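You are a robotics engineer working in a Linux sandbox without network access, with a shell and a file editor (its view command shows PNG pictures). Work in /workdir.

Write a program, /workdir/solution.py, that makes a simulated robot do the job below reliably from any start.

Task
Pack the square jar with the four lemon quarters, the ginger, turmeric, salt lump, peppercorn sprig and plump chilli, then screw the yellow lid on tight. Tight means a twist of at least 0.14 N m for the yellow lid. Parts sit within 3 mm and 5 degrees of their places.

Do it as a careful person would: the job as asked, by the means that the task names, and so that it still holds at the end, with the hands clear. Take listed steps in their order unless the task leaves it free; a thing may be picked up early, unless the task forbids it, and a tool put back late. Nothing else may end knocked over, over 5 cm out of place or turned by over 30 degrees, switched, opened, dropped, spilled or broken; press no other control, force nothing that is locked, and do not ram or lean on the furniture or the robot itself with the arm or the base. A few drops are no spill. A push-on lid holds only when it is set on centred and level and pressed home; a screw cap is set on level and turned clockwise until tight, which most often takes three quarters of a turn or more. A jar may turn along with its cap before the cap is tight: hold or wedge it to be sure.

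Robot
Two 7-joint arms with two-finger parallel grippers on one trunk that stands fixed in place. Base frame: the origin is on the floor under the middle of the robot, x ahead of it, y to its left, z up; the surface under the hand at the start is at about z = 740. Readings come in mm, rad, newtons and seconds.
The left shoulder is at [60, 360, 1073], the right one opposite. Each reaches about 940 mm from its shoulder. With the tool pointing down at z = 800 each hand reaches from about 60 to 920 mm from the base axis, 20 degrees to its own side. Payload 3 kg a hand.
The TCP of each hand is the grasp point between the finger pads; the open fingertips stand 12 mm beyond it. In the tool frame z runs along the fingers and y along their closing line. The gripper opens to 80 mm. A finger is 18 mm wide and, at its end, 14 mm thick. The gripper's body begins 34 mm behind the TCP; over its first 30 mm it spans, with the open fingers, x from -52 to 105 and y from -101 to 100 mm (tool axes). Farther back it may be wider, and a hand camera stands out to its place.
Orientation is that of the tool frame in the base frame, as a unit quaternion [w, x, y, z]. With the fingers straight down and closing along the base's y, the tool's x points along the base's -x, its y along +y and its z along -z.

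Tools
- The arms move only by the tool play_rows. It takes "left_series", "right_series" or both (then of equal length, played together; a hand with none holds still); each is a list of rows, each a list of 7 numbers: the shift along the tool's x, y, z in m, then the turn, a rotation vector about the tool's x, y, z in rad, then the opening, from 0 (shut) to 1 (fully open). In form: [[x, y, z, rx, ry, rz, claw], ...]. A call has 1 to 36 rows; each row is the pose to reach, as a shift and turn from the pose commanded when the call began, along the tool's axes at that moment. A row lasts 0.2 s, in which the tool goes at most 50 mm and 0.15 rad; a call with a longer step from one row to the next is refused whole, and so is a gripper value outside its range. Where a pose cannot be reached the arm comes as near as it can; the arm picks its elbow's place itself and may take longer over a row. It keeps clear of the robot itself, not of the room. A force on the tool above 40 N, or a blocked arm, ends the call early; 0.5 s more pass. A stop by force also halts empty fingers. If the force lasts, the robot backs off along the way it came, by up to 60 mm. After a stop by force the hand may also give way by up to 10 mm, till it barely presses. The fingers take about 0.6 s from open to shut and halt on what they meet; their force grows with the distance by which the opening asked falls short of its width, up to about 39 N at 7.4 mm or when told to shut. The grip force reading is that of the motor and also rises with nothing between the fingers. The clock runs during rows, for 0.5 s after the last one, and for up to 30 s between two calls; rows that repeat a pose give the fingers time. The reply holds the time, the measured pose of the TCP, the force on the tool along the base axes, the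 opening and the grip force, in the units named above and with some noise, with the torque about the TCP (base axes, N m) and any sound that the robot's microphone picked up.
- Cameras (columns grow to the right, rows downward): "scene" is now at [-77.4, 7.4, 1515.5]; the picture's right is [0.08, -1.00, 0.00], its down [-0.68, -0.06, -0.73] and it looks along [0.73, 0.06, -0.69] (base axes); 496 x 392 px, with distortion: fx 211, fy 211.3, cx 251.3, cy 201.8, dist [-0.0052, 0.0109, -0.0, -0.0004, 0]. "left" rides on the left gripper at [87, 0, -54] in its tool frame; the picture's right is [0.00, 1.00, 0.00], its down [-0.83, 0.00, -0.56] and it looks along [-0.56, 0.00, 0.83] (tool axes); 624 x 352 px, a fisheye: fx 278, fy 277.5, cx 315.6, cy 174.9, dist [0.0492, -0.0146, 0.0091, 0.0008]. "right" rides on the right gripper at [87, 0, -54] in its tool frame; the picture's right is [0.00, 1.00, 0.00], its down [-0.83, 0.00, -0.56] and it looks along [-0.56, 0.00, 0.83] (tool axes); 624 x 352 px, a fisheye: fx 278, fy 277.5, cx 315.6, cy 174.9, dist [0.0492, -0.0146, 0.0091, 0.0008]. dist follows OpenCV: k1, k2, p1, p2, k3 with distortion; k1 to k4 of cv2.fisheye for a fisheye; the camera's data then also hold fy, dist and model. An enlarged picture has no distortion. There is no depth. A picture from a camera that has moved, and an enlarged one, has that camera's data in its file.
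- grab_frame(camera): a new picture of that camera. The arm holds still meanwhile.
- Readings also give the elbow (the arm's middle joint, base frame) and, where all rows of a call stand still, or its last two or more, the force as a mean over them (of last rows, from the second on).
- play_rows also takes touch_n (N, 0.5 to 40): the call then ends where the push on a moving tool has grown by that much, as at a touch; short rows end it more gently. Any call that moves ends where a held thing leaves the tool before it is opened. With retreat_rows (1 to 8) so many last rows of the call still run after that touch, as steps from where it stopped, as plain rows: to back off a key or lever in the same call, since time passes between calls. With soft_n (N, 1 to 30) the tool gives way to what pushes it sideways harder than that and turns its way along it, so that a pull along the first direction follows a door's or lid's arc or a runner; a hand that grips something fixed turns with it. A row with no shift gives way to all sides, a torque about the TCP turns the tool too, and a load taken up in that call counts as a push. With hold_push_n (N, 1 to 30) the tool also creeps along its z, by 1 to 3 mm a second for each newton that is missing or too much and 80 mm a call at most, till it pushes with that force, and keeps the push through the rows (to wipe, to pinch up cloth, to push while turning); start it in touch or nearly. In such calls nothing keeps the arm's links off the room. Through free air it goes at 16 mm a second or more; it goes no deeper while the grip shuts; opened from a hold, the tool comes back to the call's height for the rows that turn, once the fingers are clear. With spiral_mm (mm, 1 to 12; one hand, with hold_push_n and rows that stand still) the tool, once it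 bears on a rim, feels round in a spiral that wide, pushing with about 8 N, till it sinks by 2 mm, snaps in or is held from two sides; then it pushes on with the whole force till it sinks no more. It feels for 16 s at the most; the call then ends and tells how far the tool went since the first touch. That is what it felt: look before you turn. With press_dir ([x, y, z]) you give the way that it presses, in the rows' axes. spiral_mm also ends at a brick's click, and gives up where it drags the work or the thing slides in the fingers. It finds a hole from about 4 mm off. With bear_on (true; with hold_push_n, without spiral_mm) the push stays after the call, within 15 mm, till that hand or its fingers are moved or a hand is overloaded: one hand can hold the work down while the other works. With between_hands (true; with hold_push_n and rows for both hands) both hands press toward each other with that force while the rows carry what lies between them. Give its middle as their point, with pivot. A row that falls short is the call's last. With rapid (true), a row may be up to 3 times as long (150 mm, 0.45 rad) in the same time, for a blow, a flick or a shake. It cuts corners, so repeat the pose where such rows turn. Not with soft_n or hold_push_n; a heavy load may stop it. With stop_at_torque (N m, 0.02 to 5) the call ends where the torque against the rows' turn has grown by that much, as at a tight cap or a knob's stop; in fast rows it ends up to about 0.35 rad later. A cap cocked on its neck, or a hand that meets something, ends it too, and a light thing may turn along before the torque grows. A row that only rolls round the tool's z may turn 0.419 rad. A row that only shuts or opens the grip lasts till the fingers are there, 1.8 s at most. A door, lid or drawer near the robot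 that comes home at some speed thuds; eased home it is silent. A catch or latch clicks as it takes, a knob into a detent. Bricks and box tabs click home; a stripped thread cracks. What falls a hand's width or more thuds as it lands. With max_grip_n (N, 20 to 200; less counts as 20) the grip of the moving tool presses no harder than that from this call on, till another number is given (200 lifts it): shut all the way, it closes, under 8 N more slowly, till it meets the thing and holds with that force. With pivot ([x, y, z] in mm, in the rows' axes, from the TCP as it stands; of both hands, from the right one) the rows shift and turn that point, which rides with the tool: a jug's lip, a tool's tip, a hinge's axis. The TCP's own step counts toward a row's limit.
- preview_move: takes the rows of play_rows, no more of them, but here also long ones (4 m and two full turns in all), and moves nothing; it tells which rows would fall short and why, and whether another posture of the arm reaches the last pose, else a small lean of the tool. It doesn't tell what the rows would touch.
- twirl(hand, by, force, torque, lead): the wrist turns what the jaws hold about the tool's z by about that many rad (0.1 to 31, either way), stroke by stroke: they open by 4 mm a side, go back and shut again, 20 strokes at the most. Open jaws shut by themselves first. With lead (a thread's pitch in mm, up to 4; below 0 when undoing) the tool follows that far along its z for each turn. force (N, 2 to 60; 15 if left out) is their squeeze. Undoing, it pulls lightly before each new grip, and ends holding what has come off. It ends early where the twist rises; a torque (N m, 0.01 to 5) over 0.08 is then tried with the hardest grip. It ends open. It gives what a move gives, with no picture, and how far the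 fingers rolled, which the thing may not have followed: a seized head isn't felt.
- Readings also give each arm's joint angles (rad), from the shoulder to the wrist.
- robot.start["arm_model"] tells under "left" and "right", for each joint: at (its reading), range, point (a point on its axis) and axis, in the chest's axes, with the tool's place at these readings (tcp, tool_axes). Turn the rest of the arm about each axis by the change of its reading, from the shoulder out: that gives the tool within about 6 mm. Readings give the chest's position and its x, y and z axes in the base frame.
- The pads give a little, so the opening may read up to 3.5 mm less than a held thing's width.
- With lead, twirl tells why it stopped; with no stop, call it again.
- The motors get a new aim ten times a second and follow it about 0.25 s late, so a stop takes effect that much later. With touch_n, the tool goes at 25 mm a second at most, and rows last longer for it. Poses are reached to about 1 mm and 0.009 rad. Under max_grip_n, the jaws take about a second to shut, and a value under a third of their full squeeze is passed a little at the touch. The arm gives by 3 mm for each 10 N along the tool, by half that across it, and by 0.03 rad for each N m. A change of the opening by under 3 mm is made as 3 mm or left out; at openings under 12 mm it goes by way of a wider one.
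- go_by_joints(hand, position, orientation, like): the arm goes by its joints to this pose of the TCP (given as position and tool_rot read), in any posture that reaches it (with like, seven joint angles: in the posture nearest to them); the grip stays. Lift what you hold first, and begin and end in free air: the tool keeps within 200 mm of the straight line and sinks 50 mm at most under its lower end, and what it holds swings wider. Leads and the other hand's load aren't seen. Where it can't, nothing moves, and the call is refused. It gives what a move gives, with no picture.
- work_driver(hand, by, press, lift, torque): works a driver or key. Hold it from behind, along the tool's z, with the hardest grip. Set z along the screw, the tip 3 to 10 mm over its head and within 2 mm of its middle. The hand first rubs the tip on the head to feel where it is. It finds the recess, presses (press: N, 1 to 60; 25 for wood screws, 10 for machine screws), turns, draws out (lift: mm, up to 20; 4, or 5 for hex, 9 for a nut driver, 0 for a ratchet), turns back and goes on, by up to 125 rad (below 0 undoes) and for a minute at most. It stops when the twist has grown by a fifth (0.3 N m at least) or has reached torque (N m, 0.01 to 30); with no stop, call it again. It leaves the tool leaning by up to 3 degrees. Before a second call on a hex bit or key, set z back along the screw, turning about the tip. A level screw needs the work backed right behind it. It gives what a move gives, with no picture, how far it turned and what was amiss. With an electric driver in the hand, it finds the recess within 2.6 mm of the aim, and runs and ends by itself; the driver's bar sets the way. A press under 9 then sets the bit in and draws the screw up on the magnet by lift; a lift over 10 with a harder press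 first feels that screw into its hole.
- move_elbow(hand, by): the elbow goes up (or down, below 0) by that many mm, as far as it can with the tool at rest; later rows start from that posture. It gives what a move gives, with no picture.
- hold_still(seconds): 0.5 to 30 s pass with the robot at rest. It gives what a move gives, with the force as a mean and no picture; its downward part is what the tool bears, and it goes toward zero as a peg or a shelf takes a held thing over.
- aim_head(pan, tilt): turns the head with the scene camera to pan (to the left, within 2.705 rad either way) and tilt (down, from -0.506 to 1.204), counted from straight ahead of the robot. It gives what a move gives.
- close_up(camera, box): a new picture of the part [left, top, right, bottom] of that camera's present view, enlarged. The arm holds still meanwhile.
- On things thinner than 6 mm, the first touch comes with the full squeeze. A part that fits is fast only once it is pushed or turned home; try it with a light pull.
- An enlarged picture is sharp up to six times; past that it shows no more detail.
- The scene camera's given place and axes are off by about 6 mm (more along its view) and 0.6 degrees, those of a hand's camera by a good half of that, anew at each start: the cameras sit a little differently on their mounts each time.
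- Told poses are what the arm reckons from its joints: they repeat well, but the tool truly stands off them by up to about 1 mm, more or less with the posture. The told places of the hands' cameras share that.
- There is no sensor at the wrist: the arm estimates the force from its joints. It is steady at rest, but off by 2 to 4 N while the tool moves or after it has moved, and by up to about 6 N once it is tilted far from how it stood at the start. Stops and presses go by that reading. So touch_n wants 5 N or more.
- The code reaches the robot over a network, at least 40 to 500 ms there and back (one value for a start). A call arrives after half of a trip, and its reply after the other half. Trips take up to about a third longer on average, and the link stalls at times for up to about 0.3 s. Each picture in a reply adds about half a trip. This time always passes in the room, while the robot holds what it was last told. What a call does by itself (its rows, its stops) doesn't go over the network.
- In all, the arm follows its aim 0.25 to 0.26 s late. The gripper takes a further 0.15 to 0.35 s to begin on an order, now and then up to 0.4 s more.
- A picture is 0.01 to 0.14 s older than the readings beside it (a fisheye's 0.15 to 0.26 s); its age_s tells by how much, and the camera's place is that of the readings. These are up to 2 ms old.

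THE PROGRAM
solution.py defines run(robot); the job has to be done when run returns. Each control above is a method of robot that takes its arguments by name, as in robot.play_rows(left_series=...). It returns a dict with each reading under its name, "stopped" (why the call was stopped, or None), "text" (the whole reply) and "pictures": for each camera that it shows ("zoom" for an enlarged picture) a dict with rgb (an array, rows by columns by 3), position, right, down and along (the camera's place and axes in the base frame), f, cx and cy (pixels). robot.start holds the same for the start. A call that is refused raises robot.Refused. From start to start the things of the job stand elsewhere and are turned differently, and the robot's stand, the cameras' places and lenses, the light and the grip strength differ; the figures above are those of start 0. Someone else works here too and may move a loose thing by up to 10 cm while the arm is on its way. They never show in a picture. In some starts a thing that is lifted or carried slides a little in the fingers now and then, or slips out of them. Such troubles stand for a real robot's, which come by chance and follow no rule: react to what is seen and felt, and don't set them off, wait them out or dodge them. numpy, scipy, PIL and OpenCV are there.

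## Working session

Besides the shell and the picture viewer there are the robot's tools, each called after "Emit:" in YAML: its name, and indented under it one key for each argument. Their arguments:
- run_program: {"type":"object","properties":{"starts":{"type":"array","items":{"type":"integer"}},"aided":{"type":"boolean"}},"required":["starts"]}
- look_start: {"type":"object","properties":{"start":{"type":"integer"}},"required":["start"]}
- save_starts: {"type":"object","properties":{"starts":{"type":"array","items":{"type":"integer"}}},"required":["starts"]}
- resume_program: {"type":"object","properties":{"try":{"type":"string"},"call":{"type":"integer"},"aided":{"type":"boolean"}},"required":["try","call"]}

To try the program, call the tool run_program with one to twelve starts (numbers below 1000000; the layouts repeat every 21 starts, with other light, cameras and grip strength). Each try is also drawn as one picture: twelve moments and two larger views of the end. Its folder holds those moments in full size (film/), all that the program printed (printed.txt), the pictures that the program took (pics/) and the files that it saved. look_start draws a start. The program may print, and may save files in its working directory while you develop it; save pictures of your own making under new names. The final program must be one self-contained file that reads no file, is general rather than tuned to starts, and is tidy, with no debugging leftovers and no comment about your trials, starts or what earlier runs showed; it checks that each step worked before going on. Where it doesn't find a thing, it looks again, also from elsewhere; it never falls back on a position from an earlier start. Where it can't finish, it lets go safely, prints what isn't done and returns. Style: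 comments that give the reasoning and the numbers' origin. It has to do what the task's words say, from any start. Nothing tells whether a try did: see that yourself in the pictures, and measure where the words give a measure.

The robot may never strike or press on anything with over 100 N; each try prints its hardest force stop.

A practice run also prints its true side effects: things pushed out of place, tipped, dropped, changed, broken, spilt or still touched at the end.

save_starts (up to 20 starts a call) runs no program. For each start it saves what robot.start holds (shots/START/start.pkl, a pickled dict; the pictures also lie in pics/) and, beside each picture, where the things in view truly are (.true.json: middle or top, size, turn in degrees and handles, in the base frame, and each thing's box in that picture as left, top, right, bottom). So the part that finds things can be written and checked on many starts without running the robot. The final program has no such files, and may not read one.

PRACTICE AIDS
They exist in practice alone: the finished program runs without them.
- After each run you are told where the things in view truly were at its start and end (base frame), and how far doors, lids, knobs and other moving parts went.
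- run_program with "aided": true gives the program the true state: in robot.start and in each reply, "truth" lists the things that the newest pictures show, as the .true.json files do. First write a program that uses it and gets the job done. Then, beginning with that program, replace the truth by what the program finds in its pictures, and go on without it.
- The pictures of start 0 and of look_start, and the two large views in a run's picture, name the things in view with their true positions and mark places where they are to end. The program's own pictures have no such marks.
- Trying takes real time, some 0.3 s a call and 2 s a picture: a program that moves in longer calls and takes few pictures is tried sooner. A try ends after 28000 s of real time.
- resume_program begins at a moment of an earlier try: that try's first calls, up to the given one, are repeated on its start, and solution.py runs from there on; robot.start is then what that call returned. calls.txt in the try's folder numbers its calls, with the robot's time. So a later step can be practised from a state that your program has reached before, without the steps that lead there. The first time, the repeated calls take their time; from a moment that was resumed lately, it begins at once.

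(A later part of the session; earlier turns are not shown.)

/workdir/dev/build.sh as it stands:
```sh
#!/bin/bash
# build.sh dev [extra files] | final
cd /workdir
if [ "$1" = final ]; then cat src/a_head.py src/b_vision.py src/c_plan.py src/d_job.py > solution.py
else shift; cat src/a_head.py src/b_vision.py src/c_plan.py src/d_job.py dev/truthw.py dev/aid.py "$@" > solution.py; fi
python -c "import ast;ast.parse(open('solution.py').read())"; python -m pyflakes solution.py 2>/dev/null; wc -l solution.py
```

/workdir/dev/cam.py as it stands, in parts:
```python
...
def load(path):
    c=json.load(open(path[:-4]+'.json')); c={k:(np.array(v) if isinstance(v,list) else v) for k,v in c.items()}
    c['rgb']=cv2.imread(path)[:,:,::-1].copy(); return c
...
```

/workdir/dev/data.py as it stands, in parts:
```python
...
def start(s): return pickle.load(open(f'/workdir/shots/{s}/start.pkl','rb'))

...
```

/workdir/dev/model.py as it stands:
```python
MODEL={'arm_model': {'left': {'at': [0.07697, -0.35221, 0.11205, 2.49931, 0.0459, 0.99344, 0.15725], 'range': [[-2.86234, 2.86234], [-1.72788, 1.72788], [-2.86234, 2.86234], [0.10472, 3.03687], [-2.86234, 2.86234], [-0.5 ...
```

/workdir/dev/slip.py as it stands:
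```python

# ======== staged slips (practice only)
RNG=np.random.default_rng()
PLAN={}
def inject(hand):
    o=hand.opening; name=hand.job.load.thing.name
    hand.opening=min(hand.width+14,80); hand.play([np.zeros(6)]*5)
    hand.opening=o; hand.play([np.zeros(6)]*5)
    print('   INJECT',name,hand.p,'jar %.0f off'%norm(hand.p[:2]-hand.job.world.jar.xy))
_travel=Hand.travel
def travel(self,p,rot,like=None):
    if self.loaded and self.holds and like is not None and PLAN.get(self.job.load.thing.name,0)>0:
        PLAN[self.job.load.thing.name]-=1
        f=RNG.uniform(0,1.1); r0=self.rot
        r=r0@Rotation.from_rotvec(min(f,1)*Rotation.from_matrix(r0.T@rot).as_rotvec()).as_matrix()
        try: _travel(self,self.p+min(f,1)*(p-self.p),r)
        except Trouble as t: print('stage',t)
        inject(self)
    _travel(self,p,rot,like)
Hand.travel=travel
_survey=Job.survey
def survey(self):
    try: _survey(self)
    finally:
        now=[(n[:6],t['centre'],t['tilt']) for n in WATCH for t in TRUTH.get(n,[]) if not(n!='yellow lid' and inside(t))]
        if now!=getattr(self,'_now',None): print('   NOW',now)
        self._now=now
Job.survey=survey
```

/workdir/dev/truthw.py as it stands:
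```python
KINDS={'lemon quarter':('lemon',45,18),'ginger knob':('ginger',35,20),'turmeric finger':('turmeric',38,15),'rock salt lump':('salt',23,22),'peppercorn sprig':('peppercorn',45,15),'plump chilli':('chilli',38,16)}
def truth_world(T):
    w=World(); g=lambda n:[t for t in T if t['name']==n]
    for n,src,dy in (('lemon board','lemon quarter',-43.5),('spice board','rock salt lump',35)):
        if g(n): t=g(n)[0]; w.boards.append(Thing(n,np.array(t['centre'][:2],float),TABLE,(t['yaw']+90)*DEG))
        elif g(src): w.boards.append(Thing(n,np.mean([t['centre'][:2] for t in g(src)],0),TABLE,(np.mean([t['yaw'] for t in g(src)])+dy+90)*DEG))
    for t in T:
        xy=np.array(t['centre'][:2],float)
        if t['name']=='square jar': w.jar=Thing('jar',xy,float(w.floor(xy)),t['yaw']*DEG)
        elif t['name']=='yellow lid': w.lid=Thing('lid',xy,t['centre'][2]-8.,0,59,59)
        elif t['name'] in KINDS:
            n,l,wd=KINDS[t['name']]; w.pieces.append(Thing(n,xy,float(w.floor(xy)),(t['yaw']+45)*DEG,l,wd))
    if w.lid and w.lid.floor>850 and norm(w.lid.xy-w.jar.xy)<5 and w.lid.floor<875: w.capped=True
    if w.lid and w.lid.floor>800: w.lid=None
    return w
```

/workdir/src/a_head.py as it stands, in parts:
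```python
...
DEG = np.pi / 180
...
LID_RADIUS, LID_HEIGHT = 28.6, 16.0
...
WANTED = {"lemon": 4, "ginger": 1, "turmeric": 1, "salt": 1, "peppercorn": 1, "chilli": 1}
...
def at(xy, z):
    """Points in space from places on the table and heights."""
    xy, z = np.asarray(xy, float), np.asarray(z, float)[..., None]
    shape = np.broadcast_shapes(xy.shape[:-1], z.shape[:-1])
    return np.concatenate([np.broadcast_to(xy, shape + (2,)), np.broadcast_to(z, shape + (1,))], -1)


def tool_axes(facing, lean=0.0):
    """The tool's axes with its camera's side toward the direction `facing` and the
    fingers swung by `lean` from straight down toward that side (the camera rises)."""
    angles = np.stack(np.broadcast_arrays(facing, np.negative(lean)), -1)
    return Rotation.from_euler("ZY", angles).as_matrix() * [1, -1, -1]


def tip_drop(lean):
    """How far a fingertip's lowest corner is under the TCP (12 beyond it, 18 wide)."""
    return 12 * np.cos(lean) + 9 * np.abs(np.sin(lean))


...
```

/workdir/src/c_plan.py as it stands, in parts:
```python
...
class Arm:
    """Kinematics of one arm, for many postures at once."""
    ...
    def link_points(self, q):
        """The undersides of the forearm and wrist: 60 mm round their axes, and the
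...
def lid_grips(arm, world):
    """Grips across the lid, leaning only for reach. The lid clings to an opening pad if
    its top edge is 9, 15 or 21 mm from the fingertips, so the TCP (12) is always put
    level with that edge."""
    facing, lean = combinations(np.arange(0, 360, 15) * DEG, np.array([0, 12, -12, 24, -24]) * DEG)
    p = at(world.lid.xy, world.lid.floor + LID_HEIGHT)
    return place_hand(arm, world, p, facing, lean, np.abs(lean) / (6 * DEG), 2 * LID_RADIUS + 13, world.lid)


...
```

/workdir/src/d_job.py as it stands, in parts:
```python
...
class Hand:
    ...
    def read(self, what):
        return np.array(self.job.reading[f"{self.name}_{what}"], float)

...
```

```bash
cd /workdir; cat > dev/slipsum.sh <<'E'
for d in /workdir/runs/$1_*; do echo == ${d##*_}; grep -E "INJECT|NOW|Trouble|move_jar|screw|put_back|seat |Not done|tight|force on|stage" $d/out.txt | grep -v "slipped out\|'stroke'\|'set_lid'" | sed -E "s/\.0([],])/\1/g; s/ +/ /g; s/'yellow', //" | cut -c1-120 | uniq | head -${2:-16} | tr '\n' ';'; echo; done
E
bash dev/slipsum.sh 054 22
```

```text
== start400
 NOW [([647, 57, 748], 0)];[45] #8 move_jar [808. 74.] [808. 108.]; INJECT lid [712.3 76.8 962.5] jar 100 off; NOW [([712, 77, 748], 0)];[135] #14 move_jar [806. 108.2] [776. 116.]; INJECT lid [772.3 112.7 963.3] jar 4 off; NOW [([777, 115, 867], 0)];[210] #20 screw; NOW [([777, 113, 863], 0)];[377] #24 move_jar [776.2 112.9] [808. 74.]; NOW [([809, 73, 863], 0)];The jar is packed and its lid is tight.;
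== start402
 NOW [([627, 135, 748], 0)]; INJECT lid [693.9 120.4 963. ] jar 71 off; NOW [([695, 120, 748], 0)];[94] #11 move_jar [762.4 104.9] [776. 108.]; INJECT lid [751.6 111.6 963.1] jar 24 off; NOW [([1305, -254, 8], 180)];Trouble: the lid is not in sight;Not done: the lid is not screwed home;
== start404
 NOW [([640, 120, 748], 0)];[47] #8 move_jar [774.8 110.4] [712. 84.]; [115] play_rows ['play', 'slide', 'slide'] stopped in row 2 (left hand): the force on the tool passed its limit a []; INJECT lid [708.5 86. 963. ] jar 5 off; NOW [([708, 87, 870], 20)];[137] #14 screw;Trouble: the left arm fell short; NOW [([713, 87, 866], 0)];[240] #18 screw; NOW [([713, 86, 863], 0)];[394] #22 move_jar [711.8 85.9] [774.8 110.4]; NOW [([776, 110, 863], 0)];The jar is packed and its lid is tight.;
== start406
 NOW [([660, 120, 748], 0)];[45] #8 move_jar [775.7 138.1] [776. 164.]; INJECT lid [775.1 164.3 963.1] jar 0 off; NOW [([777, 164, 867], 0)];[131] #14 screw; NOW [([776, 162, 863], 0)];The jar is packed and its lid is tight.;
== start408
 NOW [([652, 173, 748], 0)]; INJECT lid [653.3 171.8 962.3] jar 142 off; NOW [([654, 172, 748], 0)]; INJECT lid [682.4 153.7 962.6] jar 107 off; NOW [([683, 154, 748], 0)]; INJECT lid [741.1 119.3 962.9] jar 39 off; NOW [([728, 134, 748], 180)];[196] #17 move_jar [773.6 99.7] [792. 84.]; seat 17.2 true 10 tilt 178 off [ 1. -1.];[268] #22 put_back;Trouble: the lid did not go on; NOW [([728, 137, 748], 180)]; seat 9.4 true 9 tilt 180 off [0. 0.]; seat 9.3 true 9 tilt 180 off [4. 0.]; seat 9.1 true 9 tilt 180 off [2. 3.]; seat 9.2 true 9 tilt 180 off [-1. 2.]; seat 9.2 true 9 tilt 180 off [-3. 0.]; seat 9.4 true 9 tilt 180 off [-2. -3.]; seat 9.5 true 9 tilt 180 off [ 2. -3.]; seat 9.2 true 9 tilt 180 off [1. 0.];[376] #26 put_back;Trouble: the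 lid did not go on;
== start410
 NOW [([719, 47, 748], 0)];[50] #8 move_jar [829.8 100.3] [744. 164.]; INJECT lid [740.2 152.5 963.6] jar 11 off; NOW [([709, 45, 748], 180)];[147] #14 move_jar [742.8 163.6] [736. 172.]; INJECT lid [722.4 113.9 963.4] jar 60 off; NOW [([714, 94, 748], 180)];[229] #20 move_jar [734.3 172.3] [728. 172.]; INJECT lid [716.9 116.2 963.3] jar 57 off; NOW [([722, 103, 748], 180)];[311] #26 move_jar [726.8 172.9] [736. 180.]; seat 8.8 true 9 tilt 179 off [1. 0.]; seat 8.7 true 9 tilt 179 off [1. 1.]; seat 8.6 true 9 tilt 180 off [4. 0.]; seat 8.5 true 9 tilt 180 off [3. 4.]; seat 8.8 true 9 tilt 179 off [-1. 4.]; seat 8.6 true 9 tilt 180 off [-2. 1.]; seat 8.8 true 9 tilt 179 off [-1. -2.]; seat 8.8 true 9 tilt 180 off [ 3. -2.];[434] #31 put_back;Trouble: the lid did not go on; NOW [([723, 102, 748], 180)];
== start412
 NOW [([618, 95, 748], 0)];[45] #8 move_jar [742.5 93.1] [760. 68.]; INJECT lid [650. 89.3 963.3] jar 111 off; NOW [([649, 88, 748], 0)];[132] #14 move_jar [759.5 67.1] [784. 60.]; INJECT lid [686.1 81.4 963.6] jar 100 off; NOW [([686, 81, 748], 0)];[206] #20 move_jar [783.3 60.4] [760. 116.]; INJECT lid [734.2 104.5 963. ] jar 27 off; NOW [([643, 67, 748], 180)]; seat 9.2 true 9 tilt 180 off [1. 0.]; seat 9.1 true 9 tilt 180 off [0. 1.]; seat 9.4 true 9 tilt 179 off [4. 0.]; seat 9.3 true 9 tilt 180 off [1. 4.]; seat 9.3 true 9 tilt 179 off [-1. 3.]; seat 9.1 true 9 tilt 180 off [-3. 1.]; seat 9.3 true 9 tilt 179 off [-1. -2.]; seat 9.1 true 9 tilt 180 off [ 2. -2.];[358] #28 put_back;Trouble: the lid did not go on;Not done: the lid is not screwed home;
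== start414
 NOW [([706, 123, 748], 0)];[95] #16 move_jar [806.7 104.1] [640. 84.]; INJECT lid [696.7 118.1 963. ] jar 67 off; NOW [([697, 118, 748], 0)];[192] #22 move_jar [639.9 82.2] [632. 76.]; INJECT lid [664.3 96.2 962.9] jar 39 off; NOW [([736, 146, 748], 180)]; INJECT lid [680.2 108. 963.3] jar 58 off;Not done: the lid is not screwed home; the jar is not back in its place;
```

```bash
cd /workdir; grep -v "turned" runs/054_start404/out.txt | cut -c1-230 | sed -n 4,26p; sed -n 36,62p runs/054_start404/calls.txt | tr '\n' ';'; ls runs/054_start404/film
```

```text
[47] #8 move_jar [774.8 110.4] [712.  84.]
       confirm jar 1.0/1 doubt 0.25 
   [90] moved square jar [774.0, 110.0, 804.0] -> [713.0, 84.0, 804.0] yaw -91.0 -91.0 tilt 0
       survey #11  jar 0.2/1 | lid 0.7 | gin 2.5 | tur 2.6 | lem 4.3 | sal 1.5 | pep 0.7 | chi 1.7 | lem 4.2 | lem 6.0 | lem 5.3 boards ['0.14', '0.02'] jar 0.48
[94] #11 fetch lid [640.7 119.9] left facing 165 lean -24 cost 4.0
       confirm lid 0.4 doubt 0.06 
   [115] play_rows ['play', 'slide', 'slide'] stopped in row 2 (left hand): the force on the tool passed its limit a []
       fetch width 57.2 force 23.9
   INJECT lid [708.5  86.  963. ] jar 5 off
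Trouble: the lid slipped out
   [133] moved yellow lid [640.0, 120.0, 748.0] -> [708.0, 87.0, 870.0] yaw -95.0 -111.0 tilt 20
       survey #14 capped jar 5.2/1 | gin 1.6 | tur 2.4 | sal 1.7 | lem 4.4 | pep 0.9 | chi 1.1 | lem 4.7 | lem 6.4 | lem 5.7 boards ['0.17', '0.02'] jar 0.00
   NOW [('yellow', [708.0, 87.0, 870.0], 20)]
[137] #14 screw
       confirm lid 1.3 doubt 0.42 
   [165] moved square jar [713.0, 84.0, 804.0] -> [713.0, 87.0, 804.0] yaw -91.0 -91.0 tilt 0
       confirm lid 2.4 doubt 0.40 
Trouble: the left arm fell short
   [236] moved yellow lid [709.0, 89.0, 869.0] -> [713.0, 87.0, 866.0] yaw -111.0 93.0 tilt 0
       survey #18 capped jar 1.2/1 | gin 2.0 | tur 3.0 | sal 1.9 | lem 3.9 | pep 0.7 | chi 1.4 | lem 5.7 | lem 3.5 | lem 4.6 boards ['0.17', '0.04'] jar 0.00
   NOW [('yellow', [713.0, 87.0, 866.0], 0)]
[240] #18 screw
       confirm lid 0.2 doubt 0.17 
36 101.5 s go_by_joints;37 103.5 s go_by_joints;38 104.8 s play_rows;39 111.0 s play_rows;40 111.2 s grab_frame;41 112.6 s play_rows;42 114.8 s play_rows;43 115.8 s play_rows;44 117.6 s play_rows;45 119.8 s play_rows;46 121.3 s go_by_joints;47 123.5 s play_rows;48 126.0 s play_rows;49 127.0 s go_by_joints;50 128.3 s play_rows;51 129.2 s play_rows;52 131.2 s go_by_joints;53 133.3 s play_rows;54 133.6 s grab_frame;55 136.8 s go_by_joints;56 137.0 s grab_frame;57 143.9 s go_by_joints;58 147.7 s go_by_joints;59 147.9 s grab_frame;60 155.2 s play_rows;61 157.8 s play_rows;62 159.8 s play_rows;00_0s.png
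01_20s.png
02_47s.png
03_80s.png
04_111s.png
05_133s.png
06_174s.png
07_207s.png
08_260s.png
09_306s.png
10_382s.png
11_435s.png
```

```bash
cd /workdir; ls runs/054_start404/pics/*.png | xargs -n1 basename | sed -n 10,20p | tr '\n' ' '; python - <<'E'
import pickle,cv2,numpy as np
L=pickle.load(open('/workdir/runs/054_start404/log.pkl','rb'))
e=L[11]; print({k:v for k,v in e['reading'].items() if k.startswith('left') or k=='time_s'})
a=cv2.imdecode(e['pic']['rgb'],1)[:,:,::-1]
b=cv2.imread('/workdir/runs/054_start404/film/04_111s.png'); print(b.shape)
h,w=b.shape[:2]; b=b[int(h*.2):int(h*.65),int(w*.25):int(w*.7)]; b=cv2.resize(b,(int(352*b.shape[1]/b.shape[0]),352),interpolation=cv2.INTER_CUBIC)
cv2.imwrite('/workdir/pics/s404.png',np.hstack([a,b]))
E
grep -H "passed its limit" runs/0[345]*/out.txt | cut -c1-130
```

```text
020_left.png 025_right.png 031_left.png 045_left.png 047_right.png 054_left.png 071_left.png 073_right.png 077_right.png 085_left.png 124_right.png {'time_s': 111.0, 'left_position': [641.1, 120.0, 826.6], 'left_tool_rot': [0.206, 0.128, 0.97, -0.028], 'left_force': [0.1, -1.2, 1.5], 'left_ft_torque': [0.04, 0.22, 0.23], 'left_gripper_width': 71.9, 'left_gripper_force': 0.1, 'left_joint angles': [0.511, 0.553, -0.12, 2.18, -0.045, -0.002, 0.206], 'left_elbow': [270.2, 253.1, 1298.8], "left joints allow a turn about the tool's z of": [4.712, -2.793]}
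(400, 640, 3)
runs/054_start404/out.txt:   [115] play_rows ['play', 'slide', 'slide'] stopped in row 2 (left hand): the force on the tool passed
```

View /workdir/pics/s404.png

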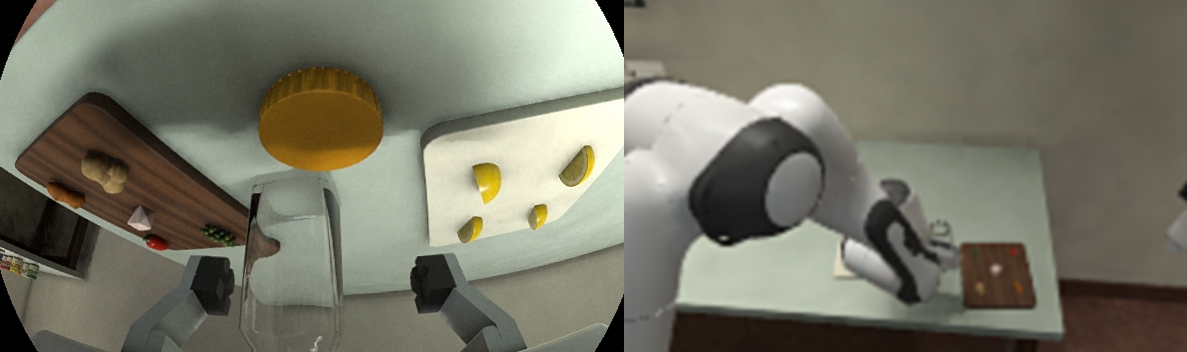

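```bash
cd /workdir; cat src/a_head.py src/b_vision.py src/c_plan.py > solution.py; cat dev/model.py >> solution.py; cat >> solution.py <<'E'

def run(robot):
    np.set_printoptions(precision=2,suppress=True,linewidth=200)
    r=robot.start; r.update(MODEL); arm=Arm('left',r)
    def show(r):
        q=np.array(r['left_joint angles']); lp=arm.link_points(q[None])[0]
        print(r['left_position'],r['left_force'],q,'links',lp[lp[:,2].argmin()].round(),(r.get('stopped') or '')[:60])
    show(r)
    R=Rotation.from_quat(r['left_tool_rot'],scalar_first=True).as_matrix()
    for k in range(6):
        s=R.T@[0,0,-0.005]
        r=robot.play_rows(left_series=[[*s,0,0,0,70.2/80]],touch_n=8); show(r)
        if r['stopped']: break
    robot.grab_frame(camera='left'); robot.close_up(camera='scene',box=[190,150,310,250])
    q=Rotation.from_matrix(tool_axes(90*DEG,60*DEG)).as_quat(scalar_first=True)
    robot.go_by_joints(hand='right',position=[560,-200,900],orientation=q.tolist()); robot.grab_frame(camera='right')
E
```

```text
(no output)
```

Emit:
resume_program:
  try: "054_start404"
  call: 41
  aided: true

```text
start 404: the program ran to its end; ended at 122 s after 10 calls; force stops 0; side effects: none; picture: runs/055_start404/film.png
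truly, at the start (base frame, mm): square jar middle [774.0, 110.0, 804.0], turned -91.0 degrees; lemon quarter middle [711.0, 296.0, 759.0], turned -48.0 degrees; lemon quarter middle [713.0, 216.0, 759.0], turned -23.0 degrees; lemon quarter middle [808.0, 302.0, 759.0], turned -31.0 degrees; lemon quarter middle [809.0, 227.0, 759.0], turned -56.0 degrees; ginger knob middle [629.0, -21.0, 759.0], turned -44.0 degrees; turmeric finger middle [642.0, -104.0, 758.0], turned -29.0 degrees; rock salt lump middle [698.0, -57.0, 759.0], turned -119.0 degrees; peppercorn sprig middle [751.0, -5.0, 757.0], turned -34.0 degrees; plump chilli middle [762.0, -101.0, 757.0], turned -37.0 degrees; yellow lid middle [640.0, 120.0, 748.0], turned -95.0 degrees; spice board middle [698.0, -56.0, 745.0], turned -84.0 degrees; lemon board middle [761.0, 267.0, 745.0], turned -83.0 degrees
truly, at the end (base frame, mm): square jar middle [713.0, 84.0, 804.0], turned -91.0 degrees; lemon quarter middle [711.0, 296.0, 759.0], turned -48.0 degrees; lemon quarter middle [713.0, 216.0, 759.0], turned -23.0 degrees; lemon quarter middle [808.0, 302.0, 759.0], turned -31.0 degrees; lemon quarter middle [809.0, 227.0, 759.0], turned -56.0 degrees; ginger knob middle [629.0, -21.0, 759.0], turned -44.0 degrees; turmeric finger middle [642.0, -104.0, 758.0], turned -29.0 degrees; rock salt lump middle [698.0, -57.0, 759.0], turned -119.0 degrees; peppercorn sprig middle [751.0, -5.0, 757.0], turned -34.0 degrees; plump chilli middle [762.0, -101.0, 757.0], turned -37.0 degrees; yellow lid middle [640.0, 120.0, 748.0], turned -95.0 degrees; spice board middle [698.0, -56.0, 745.0], turned -84.0 degrees; lemon board middle [761.0, 267.0, 745.0], turned -83.0 degrees
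[639.1, 120.2, 786.3] [-0.9, -0.3, 0.9] [ 0.51  0.65 -0.11  2.15 -0.04 -0.07  0.21] links [456. 118. 875.] 
[639.3, 120.4, 781.0] [0.4, -0.9, 2.3] [ 0.51  0.67 -0.11  2.15 -0.04 -0.08  0.21] links [457. 119. 869.] 
[639.5, 120.3, 775.6] [-0.1, -0.2, 1.4] [ 0.51  0.68 -0.11  2.14 -0.04 -0.09  0.21] links [457. 118. 864.] 
[639.2, 120.3, 770.7] [0.4, 0.0, 1.2] [ 0.51  0.69 -0.11  2.13 -0.04 -0.1   0.21] links [457. 118. 859.] 
[639.3, 120.2, 766.1] [0.4, 1.0, 1.4] [ 0.5   0.71 -0.11  2.13 -0.04 -0.1   0.21] links [457. 119. 854.] 
[639.2, 120.2, 761.1] [-0.4, -0.2, 1.2] [ 0.5   0.72 -0.11  2.12 -0.04 -0.11  0.21] links [456. 119. 849.] 
[639.4, 120.2, 755.7] [0.0, 0.9, 1.2] [ 0.5   0.73 -0.11  2.11 -0.04 -0.12  0.21] links [457. 119. 844.]
```

```bash
cd /workdir; cat > solution.py <<'E'
def run(robot):
    print(robot.start['text'][:900])
    robot.grab_frame(camera='left')
E
python - <<'E'
import pickle
L=pickle.load(open('/workdir/runs/054_start404/log.pkl','rb'))
for e in L[11:13]: print(e['reading']['time_s'],[(t['name'],t['centre']) for t in e['truth'] if t['name'] in('square jar','yellow lid')])
E
sed -n 40,47p runs/054_start404/calls.txt; head -3 runs/054_start404/calls.txt
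```

```text
111.0 [('square jar', [713.0, 84.0, 804.0]), ('yellow lid', [640.0, 120.0, 748.0])]
133.3 [('square jar', [713.0, 84.0, 804.0]), ('yellow lid', [708.0, 87.0, 870.0])]
40 111.2 s grab_frame
41 112.6 s play_rows
42 114.8 s play_rows
43 115.8 s play_rows
44 117.6 s play_rows
45 119.8 s play_rows
46 121.3 s go_by_joints
47 123.5 s play_rows
1 3.9 s go_by_joints
2 8.7 s go_by_joints
3 8.9 s grab_frame
```

Emit:
resume_program:
  try: "054_start404"
  call: 42
  aided: true

```text
start 404: the program ran to its end; ended at 115 s after 1 calls; force stops 1, the hardest at 40 N; side effects: none; picture: runs/056_start404/film.png
truly, at the start (base frame, mm): square jar middle [774.0, 110.0, 804.0], turned -91.0 degrees; lemon quarter middle [711.0, 296.0, 759.0], turned -48.0 degrees; lemon quarter middle [713.0, 216.0, 759.0], turned -23.0 degrees; lemon quarter middle [808.0, 302.0, 759.0], turned -31.0 degrees; lemon quarter middle [809.0, 227.0, 759.0], turned -56.0 degrees; ginger knob middle [629.0, -21.0, 759.0], turned -44.0 degrees; turmeric finger middle [642.0, -104.0, 758.0], turned -29.0 degrees; rock salt lump middle [698.0, -57.0, 759.0], turned -119.0 degrees; peppercorn sprig middle [751.0, -5.0, 757.0], turned -34.0 degrees; plump chilli middle [762.0, -101.0, 757.0], turned -37.0 degrees; yellow lid middle [640.0, 120.0, 748.0], turned -95.0 degrees; spice board middle [698.0, -56.0, 745.0], turned -84.0 degrees; lemon board middle [761.0, 267.0, 745.0], turned -83.0 degrees
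truly, at the end (base frame, mm): square jar middle [713.0, 84.0, 804.0], turned -91.0 degrees; lemon quarter middle [711.0, 296.0, 759.0], turned -48.0 degrees; lemon quarter middle [713.0, 216.0, 759.0], turned -23.0 degrees; lemon quarter middle [808.0, 302.0, 759.0], turned -31.0 degrees; lemon quarter middle [809.0, 227.0, 759.0], turned -56.0 degrees; ginger knob middle [629.0, -21.0, 759.0], turned -44.0 degrees; turmeric finger middle [642.0, -104.0, 758.0], turned -29.0 degrees; rock salt lump middle [698.0, -57.0, 759.0], turned -119.0 degrees; peppercorn sprig middle [751.0, -5.0, 757.0], turned -34.0 degrees; plump chilli middle [762.0, -101.0, 757.0], turned -37.0 degrees; yellow lid middle [640.0, 120.0, 748.0], turned -95.0 degrees; spice board middle [698.0, -56.0, 745.0], turned -84.0 degrees; lemon board middle [761.0, 267.0, 745.0], turned -83.0 degrees
time_s: 114.8
left_position: [640.2, 119.7, 755.8]
left_tool_rot: [0.205, 0.128, 0.97, -0.028]
left_force: [-1.5, -0.8, 2.0]
left_ft_torque: [0.04, -0.06, 0.13]
left_gripper_width: 71.9
left_gripper_force: 0.0
left_joint angles: [0.504, 0.737, -0.11, 2.112, -0.037, -0.115, 0.215]
left_elbow: [303.1, 235.8, 1252.1]
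right_position: [480.4, -329.7, 1079.9]
right_tool_rot: [0.12, -0.379, 0.916, 0.05]
right_force: [1.0, -0.4, 2.6]
right_ft_torque: [-0.1, -0.01, -0.18]
right_gripper_width: 80.1
right_gripper_force: 0.0
right_joint angles: [-0.023, -0.49, 0.037, 2.594, 0.262, 0.866, -0.925]
right_elbow: [-16.0, -355.1, 1391.0]
left joints allow a turn about the tool's z of: [4.887, -2.967]
chest position: [0.3, 0.1, 1072.9]
chest axes: [[1.0, 0.0, -0.0001], [0.0, 1.0, 0.0], [0.0001, 0.0, 1.0]]
head pan, tilt: [0.087, 0.73]
stops so far: 1, the hardest at 40 N
stopped in row 2 (left hand): the f
```

```bash
cd /workdir; cat src/a_head.py > solution.py; cat >> solution.py <<'E'

def run(robot):
    r=robot.start
    def go(p,rot,n,**k):
        nonlocal r
        R=Rotation.from_quat(r['left_tool_rot'],scalar_first=True).as_matrix()
        w=np.r_[R.T@(np.array(p)-r['left_position'])/1000,Rotation.from_matrix(R.T@rot).as_rotvec()]
        r=robot.play_rows(left_series=[[*map(float,x),70.2/80] for x in np.linspace(0,w,n+1)[1:]],**k)
        if k: print(r['left_position'],r['left_force'],r['left_ft_torque'],(r['stopped'] or '')[:45])
    for lean in (-24,-12,0,12):
        rot=tool_axes(165*DEG,lean*DEG); xy=[640,120] if lean==-24 else [590,140]
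        go([*r['left_position'][:2],790],tool_axes(165*DEG,max(lean-12,-24)*DEG),3); go([*xy,790],rot,4)
        if lean!=-24: xy=[575,145]; go([*xy,790],rot,2)
        go([*xy,762],rot,4); print('lean',lean,'expected',round(740+tip_drop(lean*DEG),1)); go([*xy,746],rot,30,touch_n=6)
E
```

```text
(no output)
```

Emit:
resume_program:
  try: "054_start404"
  call: 41
  aided: true

```text
start 404: the program ran to its end; ended at 154 s after 19 calls; force stops 0; side effects: none; picture: runs/057_start404/film.png
truly, at the start (base frame, mm): square jar middle [774.0, 110.0, 804.0], turned -91.0 degrees; lemon quarter middle [711.0, 296.0, 759.0], turned -48.0 degrees; lemon quarter middle [713.0, 216.0, 759.0], turned -23.0 degrees; lemon quarter middle [808.0, 302.0, 759.0], turned -31.0 degrees; lemon quarter middle [809.0, 227.0, 759.0], turned -56.0 degrees; ginger knob middle [629.0, -21.0, 759.0], turned -44.0 degrees; turmeric finger middle [642.0, -104.0, 758.0], turned -29.0 degrees; rock salt lump middle [698.0, -57.0, 759.0], turned -119.0 degrees; peppercorn sprig middle [751.0, -5.0, 757.0], turned -34.0 degrees; plump chilli middle [762.0, -101.0, 757.0], turned -37.0 degrees; yellow lid middle [640.0, 120.0, 748.0], turned -95.0 degrees; spice board middle [698.0, -56.0, 745.0], turned -84.0 degrees; lemon board middle [761.0, 267.0, 745.0], turned -83.0 degrees
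truly, at the end (base frame, mm): square jar middle [713.0, 84.0, 804.0], turned -91.0 degrees; lemon quarter middle [711.0, 296.0, 759.0], turned -48.0 degrees; lemon quarter middle [713.0, 216.0, 759.0], turned -23.0 degrees; lemon quarter middle [808.0, 302.0, 759.0], turned -31.0 degrees; lemon quarter middle [809.0, 227.0, 759.0], turned -56.0 degrees; ginger knob middle [629.0, -21.0, 759.0], turned -44.0 degrees; turmeric finger middle [642.0, -104.0, 758.0], turned -29.0 degrees; rock salt lump middle [698.0, -57.0, 759.0], turned -119.0 degrees; peppercorn sprig middle [751.0, -5.0, 757.0], turned -34.0 degrees; plump chilli middle [762.0, -101.0, 757.0], turned -37.0 degrees; yellow lid middle [640.0, 120.0, 748.0], turned -95.0 degrees; lemon board middle [761.0, 267.0, 745.0], turned -83.0 degrees; spice board middle [698.0, -56.0, 745.0], turned -84.0 degrees
lean -24 expected 754.6
[640.5, 120.0, 755.7] [-1.2, -0.3, 1.1] [0.01, 0.0, 0.18] stopped in row 19 (left hand): the force on t
lean -12 expected 753.6
[574.7, 145.1, 754.5] [0.5, -1.9, 1.7] [0.06, 0.01, 0.13] stopped in row 19 (left hand): the force on t
lean 0 expected 752.0
[575.5, 144.6, 752.8] [1.3, -0.3, 0.3] [-0.09, 0.11, 0.33] stopped in row 24 (left hand): the force on t
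lean 12 expected 753.6
[575.0, 144.8, 754.4] [0.6, -0.4, 1.3] [-0.06, 0.0, 0.3] stopped in row 19 (left hand): the force on t
```

```bash
cd /workdir; python - <<'E'
def sub(path,a,b):
    s=open(path).read(); assert s.count(a)==1,(a,s.count(a)); open(path,'w').write(s.replace(a,b))
c='src/c_plan.py'
sub(c,'''    its top edge is 9, 15 or 21 mm from the fingertips, so the TCP (12) is always put
    level with that edge."""''','''    its top edge is 9, 15 or 21 mm from the fingertips, so the TCP (12) is put level
    with that edge, but high enough for a leaning tip to clear the table by 2.5 mm."""''')
sub(c,'''    p = at(world.lid.xy, world.lid.floor + LID_HEIGHT)
''','''    p = at(world.lid.xy, world.lid.floor + np.maximum(LID_HEIGHT, tip_drop(lean) + 2.5))
''')
E
cat > dev/slip_pc.py <<'E'
PLAN.update({n:1 for n in RNG.choice(list(WANTED),3,replace=False)}); WATCH=[k for k,v in KINDS.items() if v[0] in PLAN]
E
dev/build.sh dev dev/slip.py dev/slip_pc.py
```

```text
1398 solution.py
```

Emit:
run_program:
  starts: [415,409,436,407,401,418]
  aided: true

```text
start 415: the program ran to its end; ended at 920 s after 417 calls; force stops 0; side effects: none; picture: runs/058_start415/film.png
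truly, at the start (base frame, mm): square jar middle [773.0, 101.0, 804.0], turned -100.0 degrees; lemon quarter middle [715.0, 288.0, 759.0], turned -47.0 degrees; lemon quarter middle [719.0, 208.0, 759.0], turned -22.0 degrees; lemon quarter middle [811.0, 297.0, 759.0], turned -30.0 degrees; lemon quarter middle [815.0, 222.0, 759.0], turned -55.0 degrees; ginger knob middle [740.0, -5.0, 759.0], turned -62.0 degrees; turmeric finger middle [728.0, -88.0, 758.0], turned -47.0 degrees; rock salt lump middle [795.0, -60.0, 759.0], turned -137.0 degrees; peppercorn sprig middle [862.0, -26.0, 757.0], turned -52.0 degrees; plump chilli middle [844.0, -121.0, 757.0], turned -54.0 degrees; yellow lid middle [693.0, 108.0, 748.0], turned -86.0 degrees; spice board middle [796.0, -59.0, 745.0], turned -102.0 degrees
truly, at the end (base frame, mm): square jar middle [810.0, 113.0, 804.0], turned -108.0 degrees; yellow lid middle [810.0, 113.0, 863.0], turned -92.0 degrees

start 409: the program ran to its end; ended at 1012 s after 445 calls; force stops 0; side effects: none; picture: runs/058_start409/film.png
truly, at the start (base frame, mm): square jar middle [769.0, 114.0, 804.0], turned -79.0 degrees; lemon quarter middle [768.0, 328.0, 759.0], turned -62.0 degrees; lemon quarter middle [750.0, 250.0, 759.0], turned -37.0 degrees; lemon quarter middle [863.0, 312.0, 759.0], turned -45.0 degrees; lemon quarter middle [847.0, 238.0, 759.0], turned -70.0 degrees; ginger knob middle [654.0, 1.0, 759.0], turned -47.0 degrees; turmeric finger middle [664.0, -83.0, 758.0], turned -32.0 degrees; rock salt lump middle [721.0, -38.0, 759.0], turned -122.0 degrees; peppercorn sprig middle [778.0, 11.0, 757.0], turned -37.0 degrees; plump chilli middle [784.0, -86.0, 757.0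], turned -40.0 degrees; yellow lid middle [646.0, 114.0, 748.0], turned -84.0 degrees; spice board middle [722.0, -37.0, 745.0], turned -87.0 degrees; lemon board middle [809.0, 288.0, 745.0], turned -97.0 degrees
truly, at the end (base frame, mm): square jar middle [768.0, 131.0, 804.0], turned -82.0 degrees; yellow lid middle [768.0, 131.0, 863.0], turned -73.0 degrees

start 436: the program ran to its end; ended at 1184 s after 470 calls; force stops 0; side effects: none; picture: runs/058_start436/film.png
truly, at the start (base frame, mm): square jar middle [773.0, 101.0, 804.0], turned -100.0 degrees; lemon quarter middle [715.0, 288.0, 759.0], turned -47.0 degrees; lemon quarter middle [719.0, 208.0, 759.0], turned -22.0 degrees; lemon quarter middle [811.0, 298.0, 759.0], turned -30.0 degrees; lemon quarter middle [815.0, 223.0, 759.0], turned -55.0 degrees; ginger knob middle [740.0, -5.0, 759.0], turned -62.0 degrees; turmeric finger middle [728.0, -88.0, 758.0], turned -47.0 degrees; rock salt lump middle [795.0, -59.0, 759.0], turned -137.0 degrees; peppercorn sprig middle [862.0, -26.0, 757.0], turned -52.0 degrees; plump chilli middle [844.0, -121.0, 757.0], turned -54.0 degrees; yellow lid middle [693.0, 108.0, 748.0], turned -86.0 degrees; lemon board middle [765.0, 260.0, 745.0], turned -82.0 degrees; spice board middle [796.0, -58.0, 745.0], turned -102.0 degrees
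truly, at the end (base frame, mm): square jar middle [810.0, 114.0, 804.0], turned -108.0 degrees; yellow lid middle [810.0, 114.0, 863.0], turned -109.0 degrees

start 407: the program ran to its end; ended at 1146 s after 460 calls; force stops 0; side effects: none; picture: runs/058_start407/film.png
truly, at the start (base frame, mm): square jar middle [797.0, 115.0, 804.0], turned -68.0 degrees; lemon quarter middle [710.0, 353.0, 759.0], turned -85.0 degrees; lemon quarter middle [663.0, 287.0, 759.0], turned -60.0 degrees; lemon quarter middle [791.0, 300.0, 759.0], turned -68.0 degrees; lemon quarter middle [747.0, 239.0, 759.0], turned -93.0 degrees; ginger knob middle [691.0, 1.0, 759.0], turned -65.0 degrees; turmeric finger middle [675.0, -81.0, 758.0], turned -50.0 degrees; rock salt lump middle [743.0, -56.0, 759.0], turned -140.0 degrees; peppercorn sprig middle [812.0, -27.0, 757.0], turned -55.0 degrees; plump chilli middle [788.0, -121.0, 757.0], turned -58.0 degrees; yellow lid middle [707.0, 123.0, 748.0], turned -87.0 degrees; spice board middle [744.0, -55.0, 745.0], turned -105.0 degrees
truly, at the end (base frame, mm): square jar middle [810.0, 100.0, 804.0], turned -72.0 degrees; yellow lid middle [810.0, 100.0, 863.0], turned -105.0 degrees

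start 401: the program ran to its end; ended at 1016 s after 456 calls; force stops 0; side effects: none; picture: runs/058_start401/film.png
truly, at the start (base frame, mm): square jar middle [825.0, 120.0, 804.0], turned -107.0 degrees; lemon quarter middle [822.0, 316.0, 759.0], turned -35.0 degrees; lemon quarter middle [843.0, 239.0, 759.0], turned -10.0 degrees; lemon quarter middle [915.0, 345.0, 759.0], turned -18.0 degrees; lemon quarter middle [934.0, 273.0, 759.0], turned -43.0 degrees; ginger knob middle [624.0, -34.0, 759.0], turned -40.0 degrees; turmeric finger middle [644.0, -115.0, 758.0], turned -25.0 degrees; rock salt lump middle [696.0, -63.0, 759.0], turned -115.0 degrees; peppercorn sprig middle [745.0, -7.0, 757.0], turned -30.0 degrees; plump chilli middle [764.0, -102.0, 757.0], turned -32.0 degrees; yellow lid middle [682.0, 98.0, 748.0], turned -125.0 degrees; spice board middle [696.0, -62.0, 745.0], turned -80.0 degrees
truly, at the end (base frame, mm): square jar middle [825.0, 121.0, 804.0], turned -111.0 degrees; yellow lid middle [825.0, 121.0, 863.0], turned -113.0 degrees

start 418: the program ran to its end; ended at 934 s after 422 calls; force stops 0; side effects: none; picture: runs/058_start418/film.png
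truly, at the start (base frame, mm): square jar middle [801.0, 111.0, 804.0], turned -90.0 degrees; lemon quarter middle [717.0, 290.0, 759.0], turned -55.0 degrees; lemon quarter middle [709.0, 210.0, 759.0], turned -30.0 degrees; lemon quarter middle [813.0, 286.0, 759.0], turned -38.0 degrees; lemon quarter middle [806.0, 211.0, 759.0], turned -63.0 degrees; ginger knob middle [715.0, 1.0, 759.0], turned -56.0 degrees; turmeric finger middle [712.0, -83.0, 758.0], turned -41.0 degrees; rock salt lump middle [775.0, -47.0, 759.0], turned -131.0 degrees; peppercorn sprig middle [838.0, -7.0, 757.0], turned -46.0 degrees; plump chilli middle [830.0, -103.0, 757.0], turned -48.0 degrees; yellow lid middle [696.0, 117.0, 748.0], turned -82.0 degrees; lemon board middle [763.0, 255.0, 745.0], turned -90.0 degrees; spice board middle [776.0, -46.0, 745.0], turned -96.0 degrees
truly, at the end (base frame, mm): square jar middle [802.0, 110.0, 804.0], turned -92.0 degrees; yellow lid middle [802.0, 110.0, 863.0], turned -98.0 degrees
```

```bash
cd /workdir; for d in runs/058_*; do echo == ${d##*_}; grep -E "INJECT|Trouble|move_jar|put_back|Not done|tight|force on|stage|BELIEVED|^end|#[0-9]+ fetch lid" $d/out.txt | grep -v "slipped out\|'stroke'\|'set_lid'" | sed -E "s/\.0([],)])/\1/g; s/ +/ /g; s/\[[0-9]+\] #[0-9]+ move_jar.*/MJ/; s/INJECT ([a-z]+) \[.*\] jar/INJ \1/; s/\('[a-z ]+', ([0-9]+)\)/\1/g" | cut -c1-90 | uniq | tr '\n' ';'; echo; grep -E "moved (lemon|spice) board" $d/out.txt | cut -c1-120; done
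```

```text
== start401
MJ; INJ turmeric 57 off;MJ; INJ salt 67 off; INJ peppercorn 198 off;MJ;[754] #66 fetch lid [681.9 99. ] left facing 195 lean 0 cost 0.0;MJ;The jar is packed and its lid is tight.;end 1016.4 cpu 143 [770, 795, 777, 791, 776, 757, 754];
== start407
 INJ ginger 72 off;MJ; INJ peppercorn 64 off;MJ; INJ chilli 163 off;MJ;[886] #69 fetch lid [704.6 123.4] left facing 135 lean 0 cost 0.0;The jar is packed and its lid is tight.;end 1146.2 cpu 156 [782, 777, 790, 768, 804, 797];
== start409
 INJ lemon 68 off;MJ; INJ salt 112 off;MJ; INJ chilli 143 off;MJ;[781] #69 fetch lid [645.7 116. ] left facing 135 lean 0 cost 0.0;The jar is packed and its lid is tight.;end 1012.2 cpu 145 [784, 775, 770, 769, 790, 801];
== start415
 INJ lemon 167 off; INJ turmeric 195 off; INJ salt 63 off;MJ;[682] #61 fetch lid [686.4 111.1] left facing 150 lean 0 cost 0.0;The jar is packed and its lid is tight.;end 919.9 cpu 118 [781, 790, 808, 773, 755, 755, 788];
== start418
 INJ lemon 113 off;MJ; INJ peppercorn 78 off;MJ; INJ chilli 232 off;[674] #61 fetch lid [695.7 114.8] left facing 345 lean -24 cost 4.0;MJ;The jar is packed and its lid is tight.;end 933.5 cpu 117 [804, 767, 785, 788, 784, 786];
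== start436
 INJ lemon 127 off; INJ turmeric 77 off;MJ;Trouble: the fingers missed the turmeric; INJ chilli 93 off;MJ;[922] #72 fetch lid [691.5 108.5] left facing 225 lean 0 cost 0.0;The jar is packed and its lid is tight.;end 1184.1 cpu 153 [776, 772, 791, 786, 773, 790];
```

```bash
cd /workdir; dev/build.sh final; diff dev/final_052.py solution.py; cp solution.py dev/final_059.py
```

```text
1269 solution.py
656,657c656,657
<     its top edge is 9, 15 or 21 mm from the fingertips, so the TCP (12) is always put
<     level with that edge."""
---
>     its top edge is 9, 15 or 21 mm from the fingertips, so the TCP (12) is put level
>     with that edge, but high enough for a leaning tip to clear the table by 2.5 mm."""
659c659
<     p = at(world.lid.xy, world.lid.floor + LID_HEIGHT)
---
>     p = at(world.lid.xy, world.lid.floor + np.maximum(LID_HEIGHT, tip_drop(lean) + 2.5))
```

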